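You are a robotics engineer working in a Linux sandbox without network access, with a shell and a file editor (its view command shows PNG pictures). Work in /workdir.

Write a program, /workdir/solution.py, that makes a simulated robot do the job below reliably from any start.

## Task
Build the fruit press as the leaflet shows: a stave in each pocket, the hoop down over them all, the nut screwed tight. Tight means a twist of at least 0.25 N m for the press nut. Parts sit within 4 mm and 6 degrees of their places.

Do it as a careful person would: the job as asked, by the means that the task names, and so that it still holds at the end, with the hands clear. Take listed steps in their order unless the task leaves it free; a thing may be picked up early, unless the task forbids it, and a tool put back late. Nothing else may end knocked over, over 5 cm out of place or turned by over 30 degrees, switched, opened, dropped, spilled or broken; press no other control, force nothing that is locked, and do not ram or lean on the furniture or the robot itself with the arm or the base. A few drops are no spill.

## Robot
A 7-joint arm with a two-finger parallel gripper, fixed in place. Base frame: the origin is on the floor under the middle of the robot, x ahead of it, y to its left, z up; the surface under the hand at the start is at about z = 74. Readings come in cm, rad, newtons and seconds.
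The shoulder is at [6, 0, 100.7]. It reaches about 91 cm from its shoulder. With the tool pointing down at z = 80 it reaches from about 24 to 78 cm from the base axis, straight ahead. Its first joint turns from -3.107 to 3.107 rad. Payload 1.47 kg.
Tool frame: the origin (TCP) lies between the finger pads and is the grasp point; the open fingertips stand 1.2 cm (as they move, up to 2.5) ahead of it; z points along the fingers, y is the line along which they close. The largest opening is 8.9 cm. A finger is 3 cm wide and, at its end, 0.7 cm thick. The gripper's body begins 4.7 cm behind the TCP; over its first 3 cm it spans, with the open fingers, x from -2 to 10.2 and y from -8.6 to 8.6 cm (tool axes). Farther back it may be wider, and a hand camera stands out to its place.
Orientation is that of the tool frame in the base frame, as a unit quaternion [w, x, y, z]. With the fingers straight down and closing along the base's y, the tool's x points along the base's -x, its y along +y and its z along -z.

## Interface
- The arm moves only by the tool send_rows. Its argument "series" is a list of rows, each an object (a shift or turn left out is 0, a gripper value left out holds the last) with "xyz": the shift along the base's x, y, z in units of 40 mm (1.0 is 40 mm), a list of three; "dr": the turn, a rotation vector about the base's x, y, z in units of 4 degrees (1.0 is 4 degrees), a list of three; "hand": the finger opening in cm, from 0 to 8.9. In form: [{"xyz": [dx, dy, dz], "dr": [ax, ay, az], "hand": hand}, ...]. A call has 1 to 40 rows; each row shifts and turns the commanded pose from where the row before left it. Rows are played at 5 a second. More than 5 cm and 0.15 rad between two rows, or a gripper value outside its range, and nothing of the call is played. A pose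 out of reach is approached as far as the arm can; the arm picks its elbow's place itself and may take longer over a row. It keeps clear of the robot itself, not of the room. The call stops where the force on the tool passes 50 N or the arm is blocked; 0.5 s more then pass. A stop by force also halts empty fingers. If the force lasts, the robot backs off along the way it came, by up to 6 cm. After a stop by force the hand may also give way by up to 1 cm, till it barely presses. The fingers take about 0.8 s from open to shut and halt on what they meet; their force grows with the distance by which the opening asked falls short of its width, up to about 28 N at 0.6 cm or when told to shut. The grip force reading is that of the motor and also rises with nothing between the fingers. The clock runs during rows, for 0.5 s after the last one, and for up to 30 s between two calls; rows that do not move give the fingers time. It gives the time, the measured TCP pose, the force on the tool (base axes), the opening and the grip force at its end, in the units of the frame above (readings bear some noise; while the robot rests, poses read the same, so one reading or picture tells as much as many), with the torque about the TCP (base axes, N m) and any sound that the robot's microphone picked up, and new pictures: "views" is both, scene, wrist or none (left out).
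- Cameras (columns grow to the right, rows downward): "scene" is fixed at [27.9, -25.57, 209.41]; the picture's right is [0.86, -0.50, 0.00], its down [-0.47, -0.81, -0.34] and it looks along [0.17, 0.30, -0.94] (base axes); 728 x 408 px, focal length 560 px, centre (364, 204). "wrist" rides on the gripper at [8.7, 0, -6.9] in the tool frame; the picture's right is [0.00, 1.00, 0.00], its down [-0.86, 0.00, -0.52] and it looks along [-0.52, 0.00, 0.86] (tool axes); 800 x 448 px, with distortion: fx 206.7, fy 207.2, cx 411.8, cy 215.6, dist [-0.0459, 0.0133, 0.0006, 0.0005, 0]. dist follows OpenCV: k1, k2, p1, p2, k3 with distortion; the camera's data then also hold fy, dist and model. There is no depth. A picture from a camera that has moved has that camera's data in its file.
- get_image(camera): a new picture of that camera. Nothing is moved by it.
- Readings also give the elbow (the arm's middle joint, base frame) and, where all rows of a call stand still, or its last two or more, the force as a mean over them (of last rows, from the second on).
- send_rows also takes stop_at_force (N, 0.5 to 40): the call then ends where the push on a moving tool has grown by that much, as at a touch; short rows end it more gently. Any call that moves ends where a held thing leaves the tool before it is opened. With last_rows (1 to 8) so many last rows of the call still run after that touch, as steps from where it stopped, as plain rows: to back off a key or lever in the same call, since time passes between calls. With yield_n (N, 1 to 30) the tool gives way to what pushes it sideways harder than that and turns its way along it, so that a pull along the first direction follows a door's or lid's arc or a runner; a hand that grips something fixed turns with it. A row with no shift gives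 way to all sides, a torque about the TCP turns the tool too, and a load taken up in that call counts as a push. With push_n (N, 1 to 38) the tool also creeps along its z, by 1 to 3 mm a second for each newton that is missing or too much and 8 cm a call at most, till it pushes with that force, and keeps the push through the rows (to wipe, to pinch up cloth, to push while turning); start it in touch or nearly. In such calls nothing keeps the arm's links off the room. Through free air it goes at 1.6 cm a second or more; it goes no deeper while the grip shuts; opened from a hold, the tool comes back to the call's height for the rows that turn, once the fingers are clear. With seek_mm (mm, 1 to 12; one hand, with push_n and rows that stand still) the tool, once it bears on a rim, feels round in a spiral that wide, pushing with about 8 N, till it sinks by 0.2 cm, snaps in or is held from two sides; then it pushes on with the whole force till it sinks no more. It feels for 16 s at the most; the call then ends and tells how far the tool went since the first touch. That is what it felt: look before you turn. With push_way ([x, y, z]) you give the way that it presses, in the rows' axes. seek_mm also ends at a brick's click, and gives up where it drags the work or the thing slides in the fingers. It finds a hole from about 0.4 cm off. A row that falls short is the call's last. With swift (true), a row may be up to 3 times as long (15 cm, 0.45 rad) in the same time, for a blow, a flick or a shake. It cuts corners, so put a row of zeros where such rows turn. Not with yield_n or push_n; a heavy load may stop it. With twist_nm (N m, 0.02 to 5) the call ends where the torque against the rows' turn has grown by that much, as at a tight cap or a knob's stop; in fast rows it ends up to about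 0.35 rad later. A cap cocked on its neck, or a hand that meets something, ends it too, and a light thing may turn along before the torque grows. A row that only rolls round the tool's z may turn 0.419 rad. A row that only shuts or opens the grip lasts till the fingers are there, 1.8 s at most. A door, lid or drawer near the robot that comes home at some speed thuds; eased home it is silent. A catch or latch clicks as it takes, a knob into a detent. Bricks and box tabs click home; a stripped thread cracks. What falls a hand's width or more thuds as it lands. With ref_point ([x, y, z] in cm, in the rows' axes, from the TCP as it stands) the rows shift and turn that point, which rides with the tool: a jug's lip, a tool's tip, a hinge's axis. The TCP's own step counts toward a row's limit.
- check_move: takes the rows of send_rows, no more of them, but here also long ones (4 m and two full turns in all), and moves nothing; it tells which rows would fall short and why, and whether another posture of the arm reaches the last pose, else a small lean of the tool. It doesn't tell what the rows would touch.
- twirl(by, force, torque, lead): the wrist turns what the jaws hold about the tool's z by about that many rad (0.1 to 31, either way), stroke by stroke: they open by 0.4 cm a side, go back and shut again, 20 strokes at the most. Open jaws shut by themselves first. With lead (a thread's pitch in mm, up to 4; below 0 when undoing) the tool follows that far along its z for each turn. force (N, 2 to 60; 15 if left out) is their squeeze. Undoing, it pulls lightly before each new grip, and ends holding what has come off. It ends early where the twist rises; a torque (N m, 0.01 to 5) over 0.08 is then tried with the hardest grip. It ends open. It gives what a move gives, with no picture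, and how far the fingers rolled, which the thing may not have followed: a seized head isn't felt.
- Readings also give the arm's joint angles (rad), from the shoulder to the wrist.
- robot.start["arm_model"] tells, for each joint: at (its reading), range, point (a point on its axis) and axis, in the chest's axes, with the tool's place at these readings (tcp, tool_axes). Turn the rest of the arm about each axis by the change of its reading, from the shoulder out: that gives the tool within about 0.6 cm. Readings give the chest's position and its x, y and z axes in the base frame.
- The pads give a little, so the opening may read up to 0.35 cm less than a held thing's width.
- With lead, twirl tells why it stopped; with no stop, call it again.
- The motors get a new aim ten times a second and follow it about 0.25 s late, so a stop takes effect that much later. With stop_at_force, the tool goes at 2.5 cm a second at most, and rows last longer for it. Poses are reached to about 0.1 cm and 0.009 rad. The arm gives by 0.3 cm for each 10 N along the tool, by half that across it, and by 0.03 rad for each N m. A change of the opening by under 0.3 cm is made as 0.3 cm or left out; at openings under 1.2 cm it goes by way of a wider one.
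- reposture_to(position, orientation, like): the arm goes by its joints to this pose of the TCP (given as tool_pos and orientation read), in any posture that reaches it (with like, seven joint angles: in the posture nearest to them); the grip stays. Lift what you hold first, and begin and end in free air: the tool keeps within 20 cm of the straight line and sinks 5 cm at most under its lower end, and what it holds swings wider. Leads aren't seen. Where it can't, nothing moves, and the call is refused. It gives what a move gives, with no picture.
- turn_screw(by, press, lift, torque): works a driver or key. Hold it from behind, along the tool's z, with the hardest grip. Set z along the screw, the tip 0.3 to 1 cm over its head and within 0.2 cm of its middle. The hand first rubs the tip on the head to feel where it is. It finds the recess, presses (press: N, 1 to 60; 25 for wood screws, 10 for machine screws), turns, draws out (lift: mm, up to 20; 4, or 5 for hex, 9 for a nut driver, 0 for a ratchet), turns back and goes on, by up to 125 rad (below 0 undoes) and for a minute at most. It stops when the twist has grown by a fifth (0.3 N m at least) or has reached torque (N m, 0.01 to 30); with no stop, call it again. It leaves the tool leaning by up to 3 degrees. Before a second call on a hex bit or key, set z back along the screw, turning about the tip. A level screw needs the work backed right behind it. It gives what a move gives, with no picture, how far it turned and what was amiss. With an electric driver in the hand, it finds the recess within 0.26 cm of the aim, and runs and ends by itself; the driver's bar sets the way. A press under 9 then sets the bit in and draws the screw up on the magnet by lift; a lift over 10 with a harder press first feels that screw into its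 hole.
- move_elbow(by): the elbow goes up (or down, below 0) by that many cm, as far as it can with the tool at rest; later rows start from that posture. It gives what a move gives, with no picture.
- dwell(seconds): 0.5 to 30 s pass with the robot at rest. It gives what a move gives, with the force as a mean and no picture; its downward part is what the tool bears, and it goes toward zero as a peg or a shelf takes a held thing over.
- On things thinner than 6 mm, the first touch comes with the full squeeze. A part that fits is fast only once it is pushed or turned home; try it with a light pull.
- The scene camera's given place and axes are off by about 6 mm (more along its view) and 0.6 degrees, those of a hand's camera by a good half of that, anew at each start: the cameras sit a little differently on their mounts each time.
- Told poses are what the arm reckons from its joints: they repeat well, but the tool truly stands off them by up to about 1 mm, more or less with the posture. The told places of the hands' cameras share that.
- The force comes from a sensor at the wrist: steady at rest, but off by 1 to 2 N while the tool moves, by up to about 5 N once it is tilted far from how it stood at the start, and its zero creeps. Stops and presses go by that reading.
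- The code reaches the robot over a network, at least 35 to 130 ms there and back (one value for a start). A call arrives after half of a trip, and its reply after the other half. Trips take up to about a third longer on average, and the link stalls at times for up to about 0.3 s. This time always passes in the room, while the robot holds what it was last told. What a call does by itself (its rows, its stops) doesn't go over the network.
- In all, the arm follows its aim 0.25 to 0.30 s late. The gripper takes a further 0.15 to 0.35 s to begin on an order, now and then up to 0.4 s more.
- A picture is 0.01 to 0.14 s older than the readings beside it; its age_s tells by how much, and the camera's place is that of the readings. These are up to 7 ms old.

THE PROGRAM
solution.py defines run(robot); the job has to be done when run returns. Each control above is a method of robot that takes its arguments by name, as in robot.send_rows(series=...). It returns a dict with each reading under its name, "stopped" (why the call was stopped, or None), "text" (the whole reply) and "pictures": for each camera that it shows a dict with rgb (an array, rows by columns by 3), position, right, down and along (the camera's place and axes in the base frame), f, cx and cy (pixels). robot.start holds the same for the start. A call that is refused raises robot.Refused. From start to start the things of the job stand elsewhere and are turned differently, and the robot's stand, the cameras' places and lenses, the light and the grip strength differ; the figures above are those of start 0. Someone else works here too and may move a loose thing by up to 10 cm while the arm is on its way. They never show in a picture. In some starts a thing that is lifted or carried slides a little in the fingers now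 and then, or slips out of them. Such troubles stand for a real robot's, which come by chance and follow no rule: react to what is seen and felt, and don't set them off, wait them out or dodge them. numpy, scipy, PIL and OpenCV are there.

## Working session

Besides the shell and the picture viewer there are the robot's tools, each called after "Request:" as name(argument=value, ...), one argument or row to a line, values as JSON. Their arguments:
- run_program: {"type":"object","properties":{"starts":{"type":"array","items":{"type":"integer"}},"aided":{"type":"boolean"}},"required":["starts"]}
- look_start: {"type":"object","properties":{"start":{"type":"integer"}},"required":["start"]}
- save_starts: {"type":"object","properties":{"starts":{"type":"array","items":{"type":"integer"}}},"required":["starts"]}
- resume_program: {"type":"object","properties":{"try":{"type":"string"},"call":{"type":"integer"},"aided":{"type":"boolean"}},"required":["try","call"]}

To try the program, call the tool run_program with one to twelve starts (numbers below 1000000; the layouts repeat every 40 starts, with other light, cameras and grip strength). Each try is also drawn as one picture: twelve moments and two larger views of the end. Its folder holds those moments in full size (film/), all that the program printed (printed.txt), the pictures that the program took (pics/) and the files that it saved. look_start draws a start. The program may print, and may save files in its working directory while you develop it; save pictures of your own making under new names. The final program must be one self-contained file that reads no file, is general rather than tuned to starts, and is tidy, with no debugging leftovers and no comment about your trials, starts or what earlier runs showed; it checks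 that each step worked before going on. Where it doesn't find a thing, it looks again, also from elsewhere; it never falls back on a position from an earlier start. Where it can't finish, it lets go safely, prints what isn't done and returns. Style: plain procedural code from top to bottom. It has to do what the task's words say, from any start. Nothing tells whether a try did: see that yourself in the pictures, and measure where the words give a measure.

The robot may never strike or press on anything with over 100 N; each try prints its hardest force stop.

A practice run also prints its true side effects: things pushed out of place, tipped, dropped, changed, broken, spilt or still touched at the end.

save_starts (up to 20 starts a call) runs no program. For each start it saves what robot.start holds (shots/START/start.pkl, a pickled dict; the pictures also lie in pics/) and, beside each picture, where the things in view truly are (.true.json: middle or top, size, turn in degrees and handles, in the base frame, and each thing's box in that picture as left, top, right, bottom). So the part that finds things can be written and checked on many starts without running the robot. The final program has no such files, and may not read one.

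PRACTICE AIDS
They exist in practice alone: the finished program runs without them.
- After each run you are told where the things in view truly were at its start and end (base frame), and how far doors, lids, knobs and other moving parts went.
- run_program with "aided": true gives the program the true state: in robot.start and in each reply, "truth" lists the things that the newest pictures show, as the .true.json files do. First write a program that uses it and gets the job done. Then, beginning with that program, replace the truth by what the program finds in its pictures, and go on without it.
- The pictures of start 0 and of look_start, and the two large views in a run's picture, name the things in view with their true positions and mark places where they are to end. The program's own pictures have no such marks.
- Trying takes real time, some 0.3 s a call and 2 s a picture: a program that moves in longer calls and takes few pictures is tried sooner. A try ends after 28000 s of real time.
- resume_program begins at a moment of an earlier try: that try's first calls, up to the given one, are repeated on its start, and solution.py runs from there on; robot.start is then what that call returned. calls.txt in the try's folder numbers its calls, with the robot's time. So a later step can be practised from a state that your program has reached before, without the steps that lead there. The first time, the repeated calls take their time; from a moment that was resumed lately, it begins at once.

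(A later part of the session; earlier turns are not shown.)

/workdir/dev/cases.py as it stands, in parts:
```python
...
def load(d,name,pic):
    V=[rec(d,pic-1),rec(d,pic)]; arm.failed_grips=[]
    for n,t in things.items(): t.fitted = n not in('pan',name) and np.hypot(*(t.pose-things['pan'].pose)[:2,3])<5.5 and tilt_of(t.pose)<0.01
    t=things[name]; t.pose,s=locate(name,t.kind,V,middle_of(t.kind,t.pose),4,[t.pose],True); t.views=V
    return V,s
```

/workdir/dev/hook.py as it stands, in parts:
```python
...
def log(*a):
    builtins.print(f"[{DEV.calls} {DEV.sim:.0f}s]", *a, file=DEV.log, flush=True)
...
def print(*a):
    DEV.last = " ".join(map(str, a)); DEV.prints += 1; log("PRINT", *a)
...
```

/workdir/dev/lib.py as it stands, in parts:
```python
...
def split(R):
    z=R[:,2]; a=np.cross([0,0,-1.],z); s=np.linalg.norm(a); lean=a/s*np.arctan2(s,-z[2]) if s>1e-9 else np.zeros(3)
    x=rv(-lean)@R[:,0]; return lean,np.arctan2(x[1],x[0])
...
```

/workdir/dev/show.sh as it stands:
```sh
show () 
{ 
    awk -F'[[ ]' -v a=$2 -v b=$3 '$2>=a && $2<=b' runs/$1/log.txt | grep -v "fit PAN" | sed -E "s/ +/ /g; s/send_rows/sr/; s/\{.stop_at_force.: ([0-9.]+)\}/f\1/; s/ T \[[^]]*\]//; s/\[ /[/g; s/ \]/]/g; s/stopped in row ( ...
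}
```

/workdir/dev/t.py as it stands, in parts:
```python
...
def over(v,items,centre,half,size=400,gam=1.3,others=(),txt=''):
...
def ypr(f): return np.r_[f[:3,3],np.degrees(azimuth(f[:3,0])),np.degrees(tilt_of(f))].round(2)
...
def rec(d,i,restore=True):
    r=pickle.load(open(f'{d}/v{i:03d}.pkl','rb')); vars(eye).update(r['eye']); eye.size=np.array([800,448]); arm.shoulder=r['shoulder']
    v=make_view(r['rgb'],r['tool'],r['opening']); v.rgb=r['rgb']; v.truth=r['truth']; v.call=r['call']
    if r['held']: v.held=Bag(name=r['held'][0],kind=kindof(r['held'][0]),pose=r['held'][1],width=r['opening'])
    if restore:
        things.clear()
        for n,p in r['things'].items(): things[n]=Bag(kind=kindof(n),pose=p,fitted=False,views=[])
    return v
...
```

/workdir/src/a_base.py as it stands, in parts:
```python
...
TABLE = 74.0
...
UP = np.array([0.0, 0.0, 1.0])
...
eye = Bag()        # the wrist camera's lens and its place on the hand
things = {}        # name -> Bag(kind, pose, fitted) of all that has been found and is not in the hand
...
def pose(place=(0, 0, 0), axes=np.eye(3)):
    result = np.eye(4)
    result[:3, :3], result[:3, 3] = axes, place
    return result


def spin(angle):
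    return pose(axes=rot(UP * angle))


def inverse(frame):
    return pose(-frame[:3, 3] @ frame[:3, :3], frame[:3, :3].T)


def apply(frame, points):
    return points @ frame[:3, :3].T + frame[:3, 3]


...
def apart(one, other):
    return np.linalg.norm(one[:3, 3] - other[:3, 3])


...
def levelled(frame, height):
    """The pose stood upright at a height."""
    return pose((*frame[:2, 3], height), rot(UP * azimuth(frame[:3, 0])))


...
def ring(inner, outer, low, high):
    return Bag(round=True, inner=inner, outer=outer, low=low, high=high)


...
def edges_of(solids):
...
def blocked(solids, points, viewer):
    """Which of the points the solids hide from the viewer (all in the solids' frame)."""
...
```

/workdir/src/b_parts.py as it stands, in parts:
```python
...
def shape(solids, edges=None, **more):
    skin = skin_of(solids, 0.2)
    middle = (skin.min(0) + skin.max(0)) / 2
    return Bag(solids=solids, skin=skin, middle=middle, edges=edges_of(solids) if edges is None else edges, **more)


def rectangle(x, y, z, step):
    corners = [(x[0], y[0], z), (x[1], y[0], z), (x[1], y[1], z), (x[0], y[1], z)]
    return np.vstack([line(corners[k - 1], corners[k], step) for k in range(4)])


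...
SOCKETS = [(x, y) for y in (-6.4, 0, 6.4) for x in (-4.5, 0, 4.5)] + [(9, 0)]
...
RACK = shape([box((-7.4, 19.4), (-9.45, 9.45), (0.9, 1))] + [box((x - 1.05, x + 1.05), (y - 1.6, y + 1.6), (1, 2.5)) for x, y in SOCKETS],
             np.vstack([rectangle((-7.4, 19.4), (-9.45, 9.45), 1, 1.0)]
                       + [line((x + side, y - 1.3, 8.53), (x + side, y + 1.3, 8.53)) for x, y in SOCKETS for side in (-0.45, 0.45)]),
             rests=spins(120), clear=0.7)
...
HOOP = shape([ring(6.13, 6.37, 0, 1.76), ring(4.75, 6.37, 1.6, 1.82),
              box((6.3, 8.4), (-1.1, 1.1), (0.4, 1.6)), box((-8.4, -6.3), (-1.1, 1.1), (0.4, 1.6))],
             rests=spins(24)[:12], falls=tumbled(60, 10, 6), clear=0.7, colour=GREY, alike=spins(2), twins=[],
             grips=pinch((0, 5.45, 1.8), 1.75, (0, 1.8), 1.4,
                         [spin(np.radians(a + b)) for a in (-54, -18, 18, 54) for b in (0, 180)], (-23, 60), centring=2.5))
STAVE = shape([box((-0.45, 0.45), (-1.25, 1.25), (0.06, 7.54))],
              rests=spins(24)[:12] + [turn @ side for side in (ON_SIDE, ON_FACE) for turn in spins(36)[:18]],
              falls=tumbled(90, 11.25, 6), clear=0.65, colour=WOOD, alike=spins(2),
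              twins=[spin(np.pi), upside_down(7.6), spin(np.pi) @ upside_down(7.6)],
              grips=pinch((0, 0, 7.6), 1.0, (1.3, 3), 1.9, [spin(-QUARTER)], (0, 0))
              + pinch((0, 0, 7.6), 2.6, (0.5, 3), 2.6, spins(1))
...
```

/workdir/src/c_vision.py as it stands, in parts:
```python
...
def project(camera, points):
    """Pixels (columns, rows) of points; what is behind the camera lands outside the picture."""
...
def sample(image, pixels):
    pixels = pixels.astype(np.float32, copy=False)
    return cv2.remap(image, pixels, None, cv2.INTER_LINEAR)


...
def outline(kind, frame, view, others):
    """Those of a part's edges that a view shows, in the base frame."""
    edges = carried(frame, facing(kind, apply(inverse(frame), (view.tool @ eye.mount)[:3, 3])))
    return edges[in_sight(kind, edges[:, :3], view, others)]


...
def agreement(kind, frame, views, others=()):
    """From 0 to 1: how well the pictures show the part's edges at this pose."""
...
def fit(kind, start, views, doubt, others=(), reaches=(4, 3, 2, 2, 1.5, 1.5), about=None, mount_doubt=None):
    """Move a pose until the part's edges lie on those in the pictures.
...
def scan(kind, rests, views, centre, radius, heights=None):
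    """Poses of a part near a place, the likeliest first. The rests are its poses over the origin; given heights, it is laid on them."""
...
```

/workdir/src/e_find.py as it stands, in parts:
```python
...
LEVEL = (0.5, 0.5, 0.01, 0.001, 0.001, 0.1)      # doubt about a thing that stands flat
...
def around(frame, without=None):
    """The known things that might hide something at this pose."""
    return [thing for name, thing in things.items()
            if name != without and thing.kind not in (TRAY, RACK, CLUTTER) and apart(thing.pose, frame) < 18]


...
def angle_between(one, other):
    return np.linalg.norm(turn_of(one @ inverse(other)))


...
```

```bash
cd /workdir; cat > /tmp/a.py <<'E'
exec(open('/workdir/dev/t.py').read())
d='runs/023_start50'; ims=[]
for i in (166,167,168,169,170):
    v=rec(d,i); n='stave 3'
    items=[(STAVE,things[n].pose)]
    ims.append(over(v,items,(31,52,75.5),9,500,txt=f'{i} call {v.call}'))
v=rec(d,167); ims.append(cv2.resize(v.rgb[:,:,::-1],(500,280))); ims[-1]=np.vstack([ims[-1],np.zeros((220,500,3),np.uint8)])
cv2.imwrite('/tmp/m.png',np.vstack([np.hstack(ims[:3]),np.hstack(ims[3:])]))
print(ypr(things['rack'].pose),ypr(things['pan'].pose),ypr(things['tray'].pose))
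E
python3 /tmp/a.py
```

```text
[16.88 42.96 74.01 42.37  0.05] [ 42.44  29.4   74.   -24.37   0.  ] [66.22  5.26 73.99 43.61  0.02]
```

View /tmp/m.png

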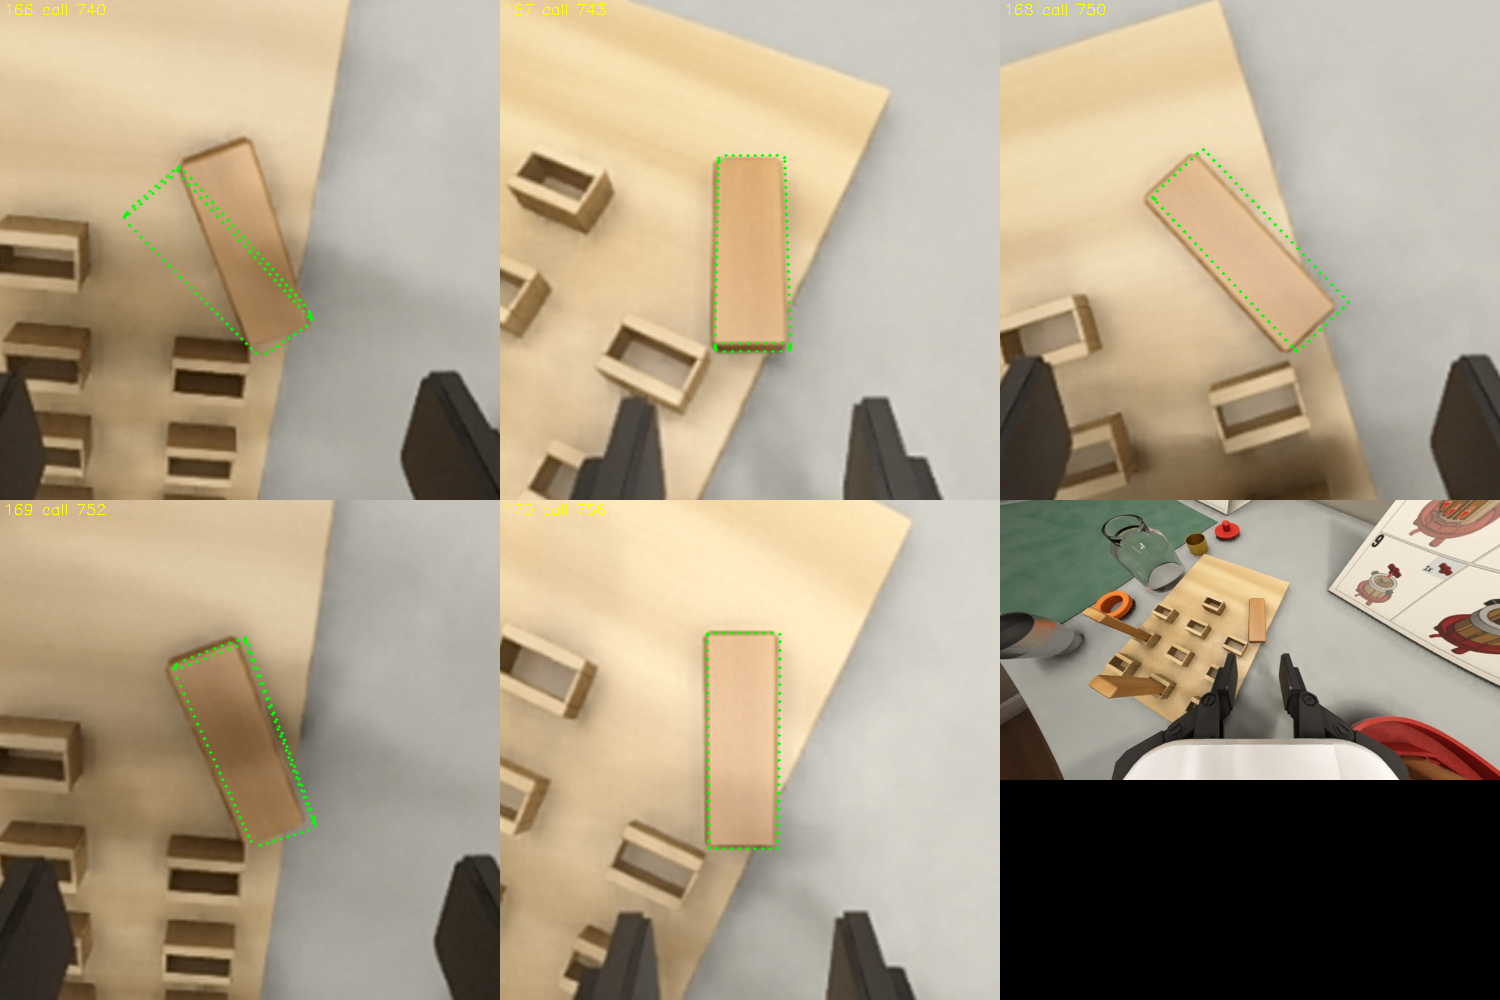

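```bash
cd /workdir; cat > /tmp/a.py <<'E'
exec(open('/workdir/dev/t.py').read())
d='runs/023_start50'; ims=[]
RS=shape(RACK.solids)
for i in (151,165,167,170,180,196):
    v=rec(d,i)
    items=[(RS,things['rack'].pose)]
    ims.append(over(v,items,(22,47,75.5),14,500,txt=f'{i} call {v.call}'))
cv2.imwrite('/tmp/m.png',np.vstack([np.hstack(ims[:3]),np.hstack(ims[3:])]))
E
python3 /tmp/a.py; grep -E "PRINT" runs/023_start50/log.txt | head -12; grep -E "fit STAVE 1" runs/023_start50/log.txt | sed -E "s/ +/ /g" | head -12
```

```text
[195 458s] PRINT stave 4: it slipped out of the fingers
[294 866s] PRINT stave 4: the fingers missed it
[456 1524s] PRINT stave 4: it is not in its place
[513 1716s] PRINT stave 4: the arm fell short
[514 1719s] PRINT stave 4: the arm fell short
[611 1867s] PRINT stave 4: it does not go in
[663 1952s] PRINT stave 3: the arm fell short
[664 1956s] PRINT stave 3: the arm fell short
[680 1984s] PRINT stave 3: the fingers met something on the way to it
[692 2008s] PRINT stave 3: the fingers met something on the way to it
[708 2038s] PRINT stave 3: the arm fell short
[709 2041s] PRINT stave 3: the arm fell short
[81 235s] fit STAVE 1 [24.52 41.26 75.01 42.37 0.05] -> [24.41 41.36 75.01 42.38 0.05] 0.6
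[102 276s] fit STAVE 1 [21.2 38.23 75.01 42.37 0.05] -> [21.1 38.29 75.01 42.38 0.05] 0.59
[124 316s] fit STAVE 1 [17.87 35.2 75.01 42.37 0.05] -> [17.76 35.31 75.01 42.37 0.05] 0.59
[146 363s] fit STAVE 1 [23.53 49.02 75. 42.37 0.05] -> [23.39 49.07 75. 42.37 0.05] 0.63
[168 407s] fit STAVE 1 [20.21 45.99 75. 42.37 0.05] -> [20.11 46.04 75. 42.39 0.05] 0.53
[189 448s] fit STAVE 1 [16.88 42.96 75.01 42.37 0.05] -> [16.77 43.05 75.01 42.38 0.05] 0.56
[527 1744s] fit STAVE 1 [ 25.52 31.83 73.99 -31.82 0.01] -> [ 25.38 31.55 73.99 -31.83 0.01] 0.77
[654 1935s] fit STAVE 1 [13.56 39.93 75.01 42.37 0.05] -> [13.76 40.11 75.01 42.31 0.04] 0.4
[690 2005s] fit STAVE 1 [32.76 34.37 74.5 20.38 90. ] -> [ 32.69 34.37 74.5 176.15 90. ] 0.87
[701 2025s] fit STAVE 1 [32.76 34.37 74.5 89.77 90. ] -> [32.73 34.29 74.5 87.13 90. ] 0.75
[723 2070s] fit STAVE 1 [37.06 41.38 74.5 10.55 90. ] -> [ 37.09 41.33 74.5 110.92 90. ] 0.64
[743 2111s] fit STAVE 1 [31.42 55.85 75.5 66.68 90. ] -> [ 31.35 55.83 75.5 -64.07 90. ] 0.76
```

View /tmp/m.png

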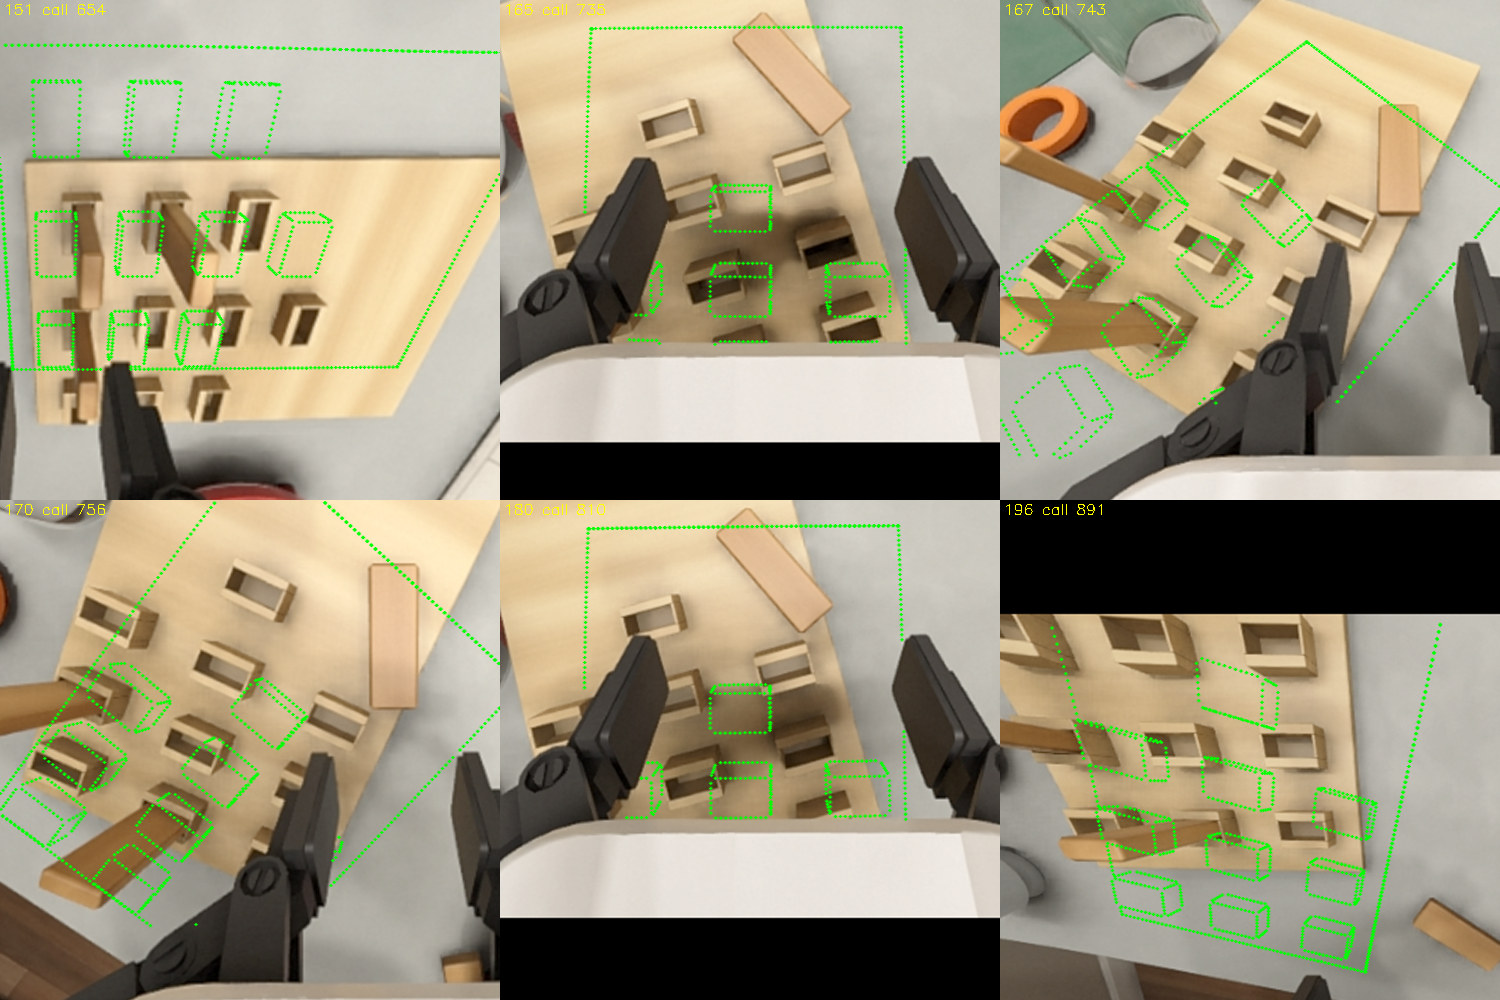

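```bash
cd /workdir; ls runs/023_start50 | grep -v pkl; cat > /tmp/a.py <<'E'
exec(open('/workdir/dev/t.py').read())
d='runs/023_start50'; ims=[]
RS=shape(RACK.solids,np.vstack([RACK.edges[RACK.edges[:,2]<2]]+[rectangle((x-1.05,x+1.05),(y-1.6,y+1.6),2.5,0.7) for x,y in SOCKETS]))
n=len(glob.glob(d+'/v*.pkl')); cur=None
for i in range(30,n):
    v=rec(d,i)
    if 'rack' not in things: continue
    if cur is None: cur=things['rack'].pose
    if len(outline(RS,cur,v,[]))<120: continue
    f,m=fit(RS,cur,[v],LEVEL,[],reaches=(8,6,4,3,2,1.5))
    if m<0.45:
        for g in scan(RS,[levelled(cur,TABLE)@spin(a)@pose((0,0,0)) if 0 else pose((0,0,TABLE),(cur@spin(a))[:3,:3]) for a in np.radians(np.arange(-24,25,3))],[v],cur[:3,3],9)[:6]:
            f2,m2=fit(RS,g,[v],LEVEL,[])
            if m2>m: f,m=f2,m2
    if m>0.45:
        if apart(f,cur)>0.4 or angle_between(f,cur)>0.03: print(i,v.call,ypr(f),round(m,2))
        cur=f
    if i>230: break
E
python3 /tmp/a.py
```

```text
calls.txt
film
film.png
log.txt
pics
printed.txt
solution.py
47 233 [17.15 43.29 74.   42.14  0.03] 0.47
81 316 [16.89 42.8  74.   43.06  0.07] 0.6
102 369 [17.11 43.28 74.   42.3   0.01] 0.49
130 442 [21.47 40.21 74.   43.19  0.14] 0.66
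152 661 [23.93 37.09 74.01 50.48  0.29] 0.71
153 672 [22.03 39.14 74.   43.76  0.28] 0.66
156 685 [21.73 39.57 74.   44.11  0.29] 0.61
163 720 [23.48 42.34 74.01 45.52  0.4 ] 0.74
165 735 [19.67 47.35 74.   59.45  0.4 ] 0.77
168 750 [19.3  47.69 74.02 58.67  0.38] 0.79
186 840 [18.85 48.9  74.06 56.64  0.49] 0.76
207 970 [19.12 49.02 74.03 55.03  0.46] 0.66
214 1003 [19.97 49.73 74.   62.74  0.35] 0.63
```

```bash
cd /workdir; . dev/show.sh; grep -nE " pic (1[12][0-9]|130)$" runs/023_start50/log.txt | tr '\n' ' '; show 023_start50 375 445 | grep -vE "STEP|fit | pic " | cut -c1-110 | head -90; cat runs/023_start50/printed.txt | tail -30 | cut -c1-300
```

```text
839:[388 1232s] pic 110 843:[390 1266s] pic 111 845:[392 1269s] pic 112 848:[394 1280s] pic 113 850:[396 1283s] pic 114 854:[398 1317s] pic 115 859:[403 1324s] pic 116 865:[408 1341s] pic 117 867:[410 1344s] pic 118 871:[412 1378s] pic 119 873:[414 1382s] pic 120 877:[416 1394s] pic 121 879:[418 1397s] pic 122 883:[420 1410s] pic 123 885:[422 1414s] pic 124 888:[424 1429s] pic 125 890:[426 1433s] pic 126 895:[429 1468s] pic 127 898:[432 1473s] pic 128 904:[435 1486s] pic 129 913:[442 1499s] pic 130 [375 1187s] sr 9 [15.73, 50.14, 89.79] F [-0.3, -1.1, -0.2] w 8.89 J [1.3 0.1 0.1 2.1 -0. 0.8 0.] 
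[377 1190s] sr 13 [13.23, 46.99, 90.36] F [-0.3, -1.5, -0.3] w 8.89 J [1.2 -0.1 0.2 2.5 -1. 0.3 1.3] 
[378 1190s] LOCATE stave 4 4 [12.79 47.97 76.49 53.01 2.] 0.46 10s next [0.45, 0.35]
[379 1209s] sr 40 [59.59, -0.06, 106.08] F [-0.7, -1.5, -0.2] w 8.89 J [0.8 -0.3 -0.8 2.2 -0.3 0.6 0.2] 
[380 1210s] sr 1 [59.58, -0.03, 106.06] F [-0.6, -1.4, -0.2] w 8.89 J [0.8 -0.3 -0.8 2.2 -0.3 0.6 0.2] 
[382 1212s] move_elbow 0 {'by': 10} [59.56, 0.02, 106.06] F [-0.6, -1.5, 0.0] w 8.89 J [0.3 -0.2 -0.2 2.2 -0.1
[383 1215s] sr 12 [77.56, -0.02, 106.53] F [-0.6, -1.5, -0.4] w 8.89 J [0.1 0.6 -0.2 1. 0.2 1.1 -0.1] 
[384 1215s] LOCATE stave 4 20 [72.15 8.13 76.3 34.87 90.] 0.46 7s next [0.4, 0.33]
[385 1229s] sr 36 [20.13, 15.05, 90.3] F [-0.8, -1.4, -0.1] w 8.89 J [0.8 -0.8 0. 2.9 0. 1.2 -0.] 
[387 1232s] sr 9 [25.07, 20.45, 91.61] F [-0.7, -1.8, -0.2] w 8.89 J [0.8 -0.8 0. 2.9 0. 0.9 -0.] 
[388 1232s] LOCATE stave 4 20 [31.35 9.3 74.5 -138.67 90.] 0.59 143s next [0.58, 0.56]
[389 1266s] sr 15 [28.27, 13.79, 82.63] F [-0.4, -1.2, 0.2] w 8.89 J [0.4 -0.4 0.3 2.9 -0.1 0.8 0.6] 
[391 1269s] sr 12 [29.45, 12.35, 82.76] F [-0.5, -1.4, 0.4] w 8.89 J [0.5 -0.4 -0. 2.9 -0. 0.8 0.] 
[392 1269s] LOCATE stave 4 4 [24.28 18.26 75.31 44.89 87.46] 0.48 7s next [0.27, 0.25]
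[393 1280s] sr 16 [21.43, 24.06, 106.22] F [-0.3, -1.4, -0.3] w 8.89 J [0.9 -1.2 0.1 2.8 0.1 1. -0.1] 
[395 1283s] sr 13 [32.18, 40.8, 106.31] F [-0.6, -1.5, -0.4] w 8.89 J [0.8 -0.2 0.2 2.1 0.1 1. -0.] 
[396 1283s] LOCATE stave 4 20 [28.21 40.03 76.16 132.83 87.09] 0.61 118s next [0.6, 0.57]
[397 1317s] sr 15 [27.36, 39.85, 83.39] F [-0.4, -1.7, 0.0] w 8.89 J [-0.1 0.1 1.2 2.5 -1.6 0.3 1.9] 
[399 1318s] move_elbow 0 {'by': 10} [27.36, 39.83, 83.39] F [-0.4, -1.6, 0.1] w 8.89 J [-0.1 0.1 1.2 2.5 -1.6 
[400 1320s] sr 6 f10 [27.34, 39.8, 85.86] F [-0.4, -1.6, 0.0] w 8.89 J [-0.1 -0.1 1.1 2.6 -1.2 0.1 1.6] 
[401 1320s] reposture_to 0 [27.33, 39.83, 85.87] F [-0.4, -1.5, -0.1] w 8.89 J [-0.1 -0.1 1.1 2.6 -1.2 0.1 1.6
[402 1324s] sr 13 [30.66, 41.98, 84.64] F [-0.1, -1.6, 0.1] w 8.89 J [0.1 0.3 1. 2.2 -0.4 0.7 0.3] 
[403 1324s] LOCATE stave 4 4 [36.54 50.12 76.38 4.02 96.53] 0.32 8s next [0.28, 0.26]
[404 1333s] move_elbow 0 {'by': 10} [30.7, 41.98, 84.65] F [-0.7, -1.6, 0.0] w 8.89 J [0.2 0.2 0.8 2.2 -0.3 0.
[405 1335s] sr 8 f10 [30.7, 41.99, 87.82] F [-0.4, -1.5, -0.3] w 8.89 J [0.2 0.2 0.8 2.2 -0.2 0.7 0.1] 
[406 1337s] reposture_to 0 [30.74, 42.02, 87.82] F [-0.4, -1.4, -0.1] w 8.89 J [1. 0.1 0. 2.2 -0. 0.7 0.] 
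[407 1341s] sr 18 [31.04, 13.67, 106.19] F [-0.4, -1.6, -0.2] w 8.89 J [0.7 -1.2 -0.1 2.8 -0.2 1. 0.2] 
[409 1344s] sr 13 [48.49, 23.23, 106.3] F [-0.6, -1.6, -0.2] w 8.89 J [0.8 -0.2 -0.3 2.1 -0.1 1. 0.1] 
[410 1344s] LOCATE stave 4 20 [31.25 41.58 76.6 131.76 83.13] 0.99 114s next [0.95, 0.91]
[411 1378s] sr 18 [30.48, 41.22, 84.0] F [-0.7, -1.9, -0.2] w 8.89 J [0.7 0.1 0.3 2.5 -1.5 0.2 1.8] 
[413 1382s] sr 13 [33.92, 43.17, 85.33] F [-0.6, -1.8, -0.2] w 8.89 J [0.5 0.3 0.5 2.1 -0.2 0.7 0.1] 
[414 1382s] LOCATE stave 4 4 [29.14 40.88 76.25 132.27 92.3] 0.34 8s next [0.26, 0.26]
[415 1394s] sr 13 [27.59, 38.29, 84.52] F [-0.5, -1.8, -0.4] w 8.89 J [0.6 -0. 0.4 2.6 -1.5 0.2 1.8] 
[417 1397s] sr 13 [30.85, 40.38, 85.89] F [-0.6, -2.0, -0.2] w 8.89 J [0.7 0.1 0.4 2.3 -0.1 0.7 0.] 
[418 1397s] LOCATE stave 4 4 [26.39 38.31 75.3 132.66 90.] 0.4 9s next [0.35, 0.31]
[419 1410s] sr 19 [59.24, 21.59, 84.07] F [-0.3, -1.7, -0.1] w 8.89 J [0.5 0.3 -0.1 2.2 -1.4 0.2 1.7] 
[421 1414s] sr 13 [63.16, 20.92, 85.69] F [-0.5, -1.8, -0.3] w 8.89 J [-0. 0.5 0.4 1.8 -0.3 0.8 0.2] 
[422 1414s] LOCATE stave 4 4 [69.14 23.78 75.43 -46.79 22.24] 0.38 7s next [0.38, 0.28]
[423 1429s] sr 37 [8.01, 28.51, 106.08] F [-0.6, -2.0, -0.4] w 8.89 J [0.8 -1.3 0.4 2.7 0.7 1.2 -0.6] 
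[425 1433s] sr 13 [9.44, 48.36, 106.26] F [-0.6, -1.6, -0.3] w 8.89 J [0.4 -0.4 1. 2.1 0.4 1.1 -0.3] 
[426 1433s] LOCATE stave 4 20 [16.79 42.82 76.46 37.66 0.57] 0.81 118s next [0.48, 0.44]
[427 1464s] move_elbow 0 {'by': 10} [9.44, 48.32, 106.24] F [-0.5, -1.6, -0.3] w 8.89 J [0.9 -0.3 0.6 2.1 0.2 
[428 1468s] sr 14 [14.08, 39.17, 87.33] F [-0.8, -1.8, -0.3] w 8.89 J [0.6 -0.4 1. 2.9 0.1 0. 0.6] 
[430 1469s] move_elbow 0 {'by': 10} [14.06, 39.21, 87.33] F [-0.9, -1.5, -0.2] w 8.89 J [0.8 -0.3 0.5 2.8 -0.9
[431 1473s] sr 13 [16.66, 42.22, 88.55] F [-0.9, -1.5, 0.0] w 8.89 J [1.4 -0.1 -0.1 2.4 0. 0.7 -0.] 
[432 1473s] LOCATE stave 4 4 [16.76 42.9 76.47 40.55 1.35] 0.7 8s next [0.43, 0.3]
[432 1473s] PLAN stave 4 [16.76 42.9 76.47 40.55 1.35] w 1.0 pitch 0 goal [37.65 31.55 77.4 -24.35 0.] True
[433 1482s] sr 2 [16.78, 42.21, 89.16] F [-0.6, -1.6, -0.5] w 8.89 J [1.4 -0.1 -0.1 2.4 0. 0.7 -0.] 
[434 1486s] sr 15 [16.89, 43.24, 91.58] F [-0.6, -1.5, -0.2] w 2.6 J [1.4 -0. -0. 2.2 0. 1. -1.] 
[436 1488s] sr 4 [16.86, 43.04, 87.4] F [-0.7, -1.3, -0.3] w 2.6 J [1.4 0. -0. 2.3 0. 0.8 -1.] 
[437 1490s] sr 11 f6 [16.89, 42.98, 84.43] F [-0.6, -1.5, -0.2] w 2.6 J [1.3 0.1 -0. 2.3 0. 0.8 -1.] 
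[438 1492s] sr 3 [16.82, 43.04, 84.47] F [-0.4, -1.4, -0.3] w 2.6 J [1.3 0.1 -0. 2.3 0. 0.7 -0.9] 
[439 1493s] sr 1 [16.82, 43.05, 84.46] F [-0.4, -1.3, -0.2] w 0.99 J [1.3 0.1 -0. 2.3 0. 0.7 -0.9] 
[440 1494s] sr 6 [16.84, 43.01, 86.65] F [-0.6, -1.5, -0.3] w 0.99 J [1.3 0.1 -0. 2.3 0. 0.8 -0.9] 
[441 1499s] sr 19 [32.86, 33.78, 88.0] F [-0.6, -1.8, -0.4] w 1.03 J [1.1 -0. -0.2 2.3 0. 0.8 -0.2] 
[443 1503s] sr 10 [37.47, 31.23, 88.59] F [-0.7, -1.5, -0.3] w 1.03 J [1. 0.1 -0.2 2.1 -0. 1. -0.3] 
[444 1505s] sr 5 [37.45, 31.26, 88.39] F [-0.9, -1.7, -0.1] w 1.03 J [1. 0.1 -0.2 2.1 -0. 1. -0.3] 
[445 1506s] sr 3 [37.5, 31.28, 88.44] F [-1.7, -1.8, 2.3] w 1.03 J [1. 0.1 -0.2 2.1 -0. 1. -0.4] 
The press is built. | prints 41 sim 4324.6 calls 1738 pics 318 real 5895
```

```bash
cd /workdir; cat > /tmp/a.py <<'E'
exec(open('/workdir/dev/t.py').read())
import re
LUGS=shape(HOOP.solids,edges_of(HOOP.solids[2:]))
for d in sorted(glob.glob('runs/02[123]_*')):
    last=None
    for l in open(d+'/log.txt'):
        if ' pic ' in l: last=int(l.split()[-1])
        if 'LOCATE hoop 4 ' in l:
            V=[rec(d,last-1),rec(d,last)]; nxt=rec(d,last+1)
            if 'hoop' not in things: continue
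            g=things['hoop'].pose; o=around(g,'hoop')
            A=np.arange(-90,90,3)
            m=np.array([agreement(LUGS,g@spin(np.radians(a)),V,o) for a in A])
            b=m.argmax(); far=abs((A-A[b]+90)%180-90)>9
            f,mk=fit(HOOP,g@spin(np.radians(A[b])),V,LEVEL,o)
            tr=[t for t in (V[1].truth or []) if 'hoop' in t['name']]
            print(d[5:],last,ypr(g),'best',A[b],m[b].round(2),'at0',m[30].round(2),'second',m[far].max().round(2),'fit',ypr(f)[3],round(mk,2),tr and tr[0].get('turn',tr[0].get('yaw')))
E
python3 /tmp/a.py
```

```text
021_start12 169 [ 85.46   4.94  75.03 158.73   0.  ] best 0 0.74 at0 0.74 second 0.17 fit 158.73 0.93 159.0
021_start12 176 [62.77 13.67 76.91 -1.61 13.86] best -18 0.59 at0 0.12 second 0.12 fit -19.66 0.89 160.0
021_start24 101 [ 80.47   8.18  75.02 149.53   0.02] best 0 0.74 at0 0.74 second 0.21 fit 149.53 0.93 -30.0
021_start24 108 [ 79.81   8.14  75.02 146.5    0.02] best 0 0.75 at0 0.75 second 0.17 fit 146.5 0.93 -33.0
021_start4 198 [ 80.64   6.73  75.03 160.23   0.  ] best 0 0.62 at0 0.62 second 0.15 fit 160.24 0.9 -20.0
021_start4 205 [62.62 15.14 76.75 59.93 13.  ] best -87 0.41 at0 0.06 second 0.18 fit -28.49 0.86 -28.0
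021_start4 208 [62.58 15.17 76.78 59.51 13.25] best -87 0.44 at0 0.06 second 0.19 fit -28.43 0.87 -28.0
022_start0 77 [ 78.39   3.38  75.06 138.84   0.01] best 0 0.8 at0 0.8 second 0.13 fit 138.84 0.95 -41.0
022_start0 82 [ 77.81   3.63  75.06 138.08   0.  ] best 0 0.8 at0 0.8 second 0.17 fit 138.09 0.95 -42.0
022_start14 82 [ 54.65 -50.23  75.05  92.7    0.  ] best 0 0.75 at0 0.75 second 0.1 fit 92.71 0.94 -87.0
022_start14 87 [ 54.38 -49.79  75.05  91.58   0.  ] best 0 0.74 at0 0.74 second 0.08 fit 91.58 0.94 -88.0
022_start9 78 [ 81.17  18.12  75.06 134.4    0.02] best 0 0.77 at0 0.77 second 0.23 fit 134.4 0.93 -46.0
022_start9 83 [ 79.74  18.94  75.06 139.09   0.03] best 0 0.78 at0 0.78 second 0.23 fit 139.09 0.93 -41.0
023_start41 44 [ 79.81  14.54  75.07 136.08   0.02] best 0 0.76 at0 0.76 second 0.15 fit 136.08 0.91 []
023_start45 44 [ 83.14   9.86  75.05 149.17   0.02] best -9 0.7 at0 0.1 second 0.22 fit 140.59 0.91 []
023_start47 44 [ 72.64  11.38  75.05 140.32   0.01] best 0 0.77 at0 0.77 second 0.1 fit 140.32 0.94 []
023_start50 286 [78.9   7.79 75.04 42.18  0.02] best 0 0.78 at0 0.78 second 0.15 fit 42.18 0.95 []
023_start51 44 [ 81.32  18.13  75.07 136.68   0.02] best 0 0.77 at0 0.77 second 0.2 fit 136.69 0.94 []
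023_start53 44 [81.34 14.35 75.04 45.49  0.01] best 0 0.73 at0 0.73 second 0.19 fit 45.49 0.94 []
023_start55 44 [ 72.75  10.31  75.08 139.33   0.02] best 0 0.76 at0 0.76 second 0.13 fit 139.34 0.95 []
023_start56 44 [ 77.03   5.75  75.06 138.32   0.01] best 0 0.83 at0 0.83 second 0.17 fit 138.32 0.94 []
023_start56 50 [ 50.21  22.45  83.31 -68.25  50.67] best 27 0.6 at0 0.04 second 0.18 fit -47.51 0.82 []
023_start57 44 [ 76.99   7.99  75.07 135.46   0.01] best 0 0.82 at0 0.82 second 0.14 fit 135.46 0.94 []
023_start58 44 [ 92.48   8.89  75.05 146.     0.03] best 0 0.67 at0 0.67 second 0.16 fit 146.0 0.9 []
023_start59 44 [87.43 15.84 75.06 62.77  0.02] best 0 0.76 at0 0.76 second 0.13 fit 62.77 0.91 []
023_start60 57 [ 77.49  22.9   75.07 135.2    0.03] best 0 0.82 at0 0.82 second 0.19 fit 135.2 0.94 []
```

```bash
cd /workdir; cat > /tmp/a.py <<'E'
exec(open('/workdir/dev/t.py').read())
import re
LUGS=shape(HOOP.solids,edges_of(HOOP.solids[2:])); ims=[]
A=np.arange(-90,90,3)
def srch(g,V,o):
    m=np.array([agreement(LUGS,g@spin(np.radians(a)),V,o) for a in A]); b=m.argmax(); far=abs((A-A[b]+90)%180-90)>9
    return 'best %3d %.2f at0 %.2f second %.2f n %d'%(A[b],m[b],m[30],m[far].max(),len(outline(LUGS,g@spin(np.radians(A[b])),V[0],o))),A[b]
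for d in sorted(glob.glob('runs/02[23]_*')):
    n=len(glob.glob(d+'/v*.pkl'))
    for i in range(n):
        r=pickle.load(open(f'{d}/v{i:03d}.pkl','rb'))
        if r['held'] and r['held'][0]=='hoop':
            v=rec(d,i); g=v.tool@v.held.pose
            g,mk=fit(HOOP,g,[v],(0.3,0.3,0.3,0.05,0.05,0.02),around(g))
            s,a=srch(g,[v],around(g)); out=f'{d[5:]} {i} held {s}'
            w=rec(d,i+1)
            if not w.held:
                g2=things['pan'].pose@pose((0,0,9.4)); out+=' | seated '+srch(g2,[w],around(g2))[0]
            print(out)
            if len(ims)<8 and d[5:8]=='023': ims.append(over(v,[(LUGS,g@spin(np.radians(a)))],g[:3,3],11,340,txt=d[5:]))
cv2.imwrite('/tmp/m.png',np.vstack([np.hstack(ims[:4]),np.hstack(ims[4:])]))
E
python3 /tmp/a.py
```

```text
022_start0 84 held best   0 0.77 at0 0.77 second 0.33 n 47 | seated best   0 0.78 at0 0.78 second 0.45 n 59
022_start14 89 held best   0 0.61 at0 0.61 second 0.27 n 76 | seated best   0 0.65 at0 0.65 second 0.38 n 91
022_start9 85 held best   0 0.75 at0 0.75 second 0.35 n 54
022_start9 86 held best   0 0.55 at0 0.55 second 0.31 n 54
022_start9 87 held best   0 0.74 at0 0.74 second 0.36 n 54
022_start9 88 held best   0 0.73 at0 0.73 second 0.41 n 54
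022_start9 89 held best   0 0.74 at0 0.74 second 0.35 n 54
022_start9 90 held best   0 0.79 at0 0.79 second 0.35 n 54
022_start9 91 held best   0 0.74 at0 0.74 second 0.35 n 54 | seated best   0 0.73 at0 0.73 second 0.26 n 66
023_start41 46 held best   0 0.70 at0 0.70 second 0.36 n 83 | seated best   0 0.64 at0 0.64 second 0.42 n 93
023_start45 46 held best  -9 0.61 at0 0.32 second 0.35 n 55 | seated best  -9 0.63 at0 0.22 second 0.44 n 68
023_start47 46 held best   0 0.63 at0 0.63 second 0.38 n 87 | seated best   0 0.63 at0 0.63 second 0.31 n 91
023_start50 288 held best   0 0.71 at0 0.71 second 0.32 n 58 | seated best   0 0.79 at0 0.79 second 0.29 n 71
023_start51 46 held best   0 0.70 at0 0.70 second 0.34 n 53 | seated best   0 0.65 at0 0.65 second 0.36 n 64
023_start53 46 held best   0 0.69 at0 0.69 second 0.42 n 58 | seated best   0 0.72 at0 0.72 second 0.34 n 71
023_start55 46 held best   0 0.61 at0 0.61 second 0.32 n 87 | seated best   0 0.66 at0 0.66 second 0.28 n 92
023_start56 46 held best  42 0.31 at0 0.28 second 0.28 n 55 | seated best  84 0.21 at0 0.00 second 0.18 n 52
023_start56 52 held best  24 0.48 at0 0.03 second 0.40 n 33 | seated best  27 0.64 at0 -0.24 second 0.09 n 33
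023_start57 46 held best   3 0.54 at0 0.40 second 0.24 n 72 | seated best   3 0.58 at0 0.47 second 0.37 n 91
023_start58 46 held best   0 0.77 at0 0.77 second 0.13 n 32 | seated best   0 0.67 at0 0.67 second 0.14 n 33
023_start59 46 held best   0 0.66 at0 0.66 second 0.26 n 43 | seated best   0 0.66 at0 0.66 second 0.18 n 57
023_start60 59 held best   0 0.63 at0 0.63 second 0.33 n 81 | seated best   0 0.67 at0 0.67 second 0.38 n 93
```

View /tmp/m.png

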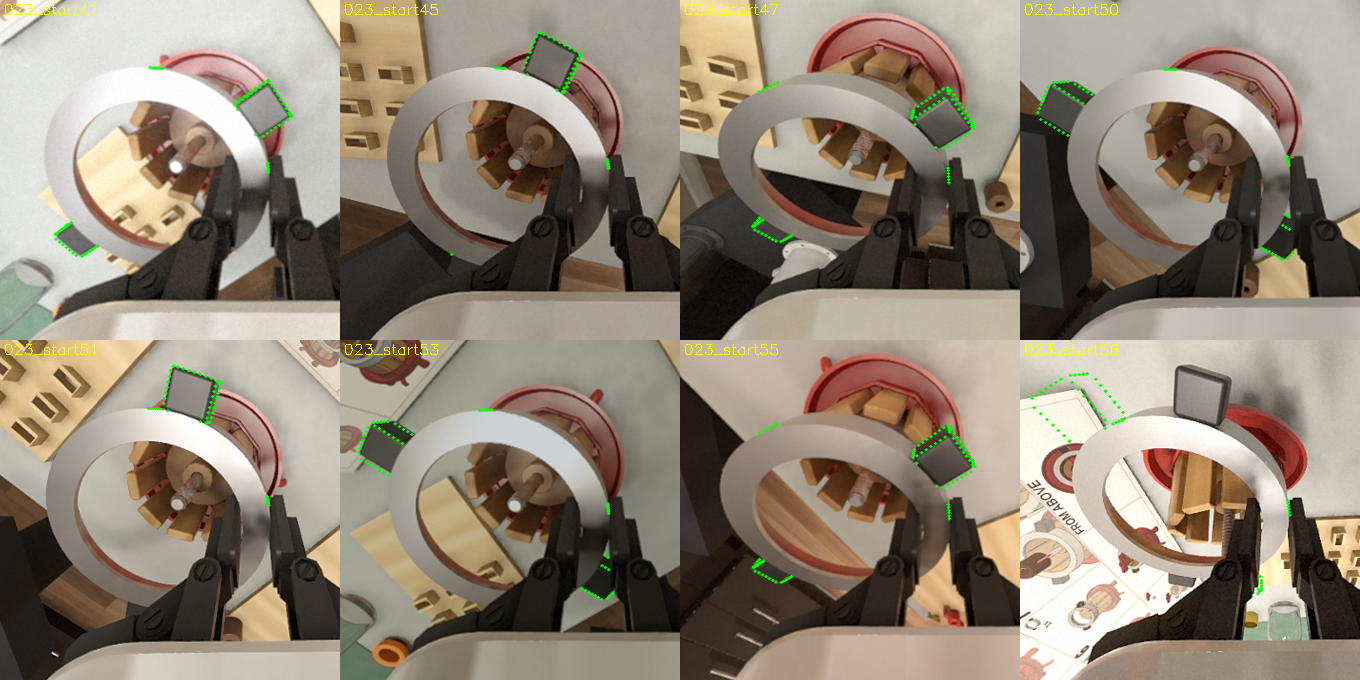

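```bash
cd /workdir; cat > /tmp/a.py <<'E'
exec(open('/workdir/dev/t.py').read())
import re
A=np.arange(-180,180,2)
def red(frame,views):
    spots = np.array([(x, y, 2.4) for x in (-0.45,-0.2, 0, 0.2,0.45) for y in (-9.5, -9.8)])
    out=[]
    for a in A:
        turn=spin(np.radians(a)); colours = []
        for view in views:
            camera = view.tool @ eye.mount
            seen = ~blocked([ring(0, 8.9, 2.8, 4.7)], spots, apply(inverse(frame @ turn), camera[:3, 3]))
            colours.append(sample(view.image, project(camera, apply(frame @ turn, spots))[None])[0][seen])
        colours = np.vstack(colours + [np.ones(3)])
        r=colours[:, 0] / (colours.sum(1) + 10)
        out.append(np.percentile(r,35))
    return np.array(out)
for d in sorted(glob.glob('runs/0[12]*')):
    if int(d[5:8])<17: continue
    L=open(d+'/log.txt').read().split('\n'); k=0
    for j,l in enumerate(L):
        if 'STEP refind_pan' in l:
            pics=[int(x.split()[-1]) for x in L[j:j+200] if ' pic ' in x][:6]
            if len(pics)<6: continue
            V=[rec(d,i) for i in pics[2:5]]; w=rec(d,pics[5]); g=things['pan'].pose
            if any(np.linalg.norm(apply(v.tool@eye.mount,28*UP)-g[:3,3])>9 for v in V): continue
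            tr=[t for t in (V[1].truth or []) if 'pan' in t['name']]
            m=red(g,V); b=m.argmax(); far=abs((A-A[b]+180)%360-180)>8
            ns=sum(1 for n,t in things.items() if 'stave' in n and apart(t.pose,g)<7)
            print(d[5:],pics[2],'staves',ns,'yaw',ypr(g)[3],'best',A[b],m[b-2:b+3].round(2),'second',m[far].max().round(2),tr and tr[0].get('turn',tr[0].get('yaw')))
E
python3 /tmp/a.py
```

```text
019_start27 13 staves 0 yaw -109.21 best 0 [0.34 0.45 0.51 0.4  0.34] second 0.34 -109.0
019_start27 19 staves 0 yaw -109.22 best 0 [0.34 0.46 0.5  0.38 0.34] second 0.34 -109.0
019_start27 25 staves 0 yaw -109.42 best 0 [0.34 0.45 0.51 0.41 0.34] second 0.34 -109.0
019_start27 31 staves 0 yaw -109.39 best 0 [0.35 0.47 0.51 0.38 0.34] second 0.34 -109.0
019_start27 37 staves 0 yaw -109.47 best 0 [0.34 0.46 0.52 0.39 0.34] second 0.34 -109.0
019_start27 43 staves 0 yaw -109.44 best 0 [0.34 0.44 0.5  0.41 0.34] second 0.34 -109.0
019_start27 49 staves 0 yaw -109.42 best 0 [0.34 0.46 0.51 0.39 0.34] second 0.34 -109.0
019_start27 55 staves 0 yaw -109.57 best 0 [0.34 0.46 0.51 0.39 0.34] second 0.34 -110.0
019_start27 61 staves 0 yaw -109.78 best 0 [0.35 0.49 0.5  0.38 0.33] second 0.34 -110.0
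019_start27 67 staves 0 yaw -109.6 best 0 [0.34 0.44 0.5  0.41 0.34] second 0.34 -110.0
019_start27 73 staves 0 yaw -109.87 best 0 [0.34 0.45 0.5  0.4  0.34] second 0.34 -110.0
019_start27 79 staves 0 yaw -109.85 best 0 [0.35 0.47 0.5  0.38 0.34] second 0.34 -110.0
019_start8 13 staves 0 yaw 35.69 best 0 [0.35 0.43 0.47 0.43 0.35] second 0.35 36.0
019_start8 19 staves 0 yaw 35.68 best 0 [0.35 0.42 0.47 0.42 0.35] second 0.35 36.0
019_start8 25 staves 0 yaw 35.62 best 0 [0.35 0.43 0.48 0.43 0.35] second 0.35 36.0
019_start8 31 staves 0 yaw 35.93 best 0 [0.35 0.43 0.48 0.42 0.35] second 0.35 36.0
019_start8 37 staves 0 yaw 36.59 best 0 [0.35 0.44 0.48 0.42 0.35] second 0.35 37.0
021_start27 13 staves 0 yaw -109.21 best 0 [0.34 0.44 0.5  0.4  0.34] second 0.34 -109.0
021_start27 19 staves 0 yaw -110.4 best 0 [0.34 0.46 0.51 0.4  0.34] second 0.34 -110.0
022_start2 102 staves 4 yaw 33.18 best 0 [0.34 0.4  0.47 0.43 0.34] second 0.43 33.0
022_start9 88 staves 10 yaw -132.76 best 0 [0.34 0.42 0.5  0.42 0.34] second 0.36 -133.0
022_start9 109 staves 10 yaw -132.05 best 0 [0.33 0.36 0.42 0.35 0.33] second 0.34 -133.0
022_start9 117 staves 10 yaw 4.14 best -136 [0.33 0.34 0.38 0.34 0.33] second 0.34 -133.0
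022_start9 124 staves 10 yaw -45.48 best -88 [0.33 0.33 0.35 0.34 0.33] second 0.34 -133.0
023_start59 78 staves 10 yaw -113.62 best 0 [0.33 0.41 0.48 0.4  0.33] second 0.33 []
```

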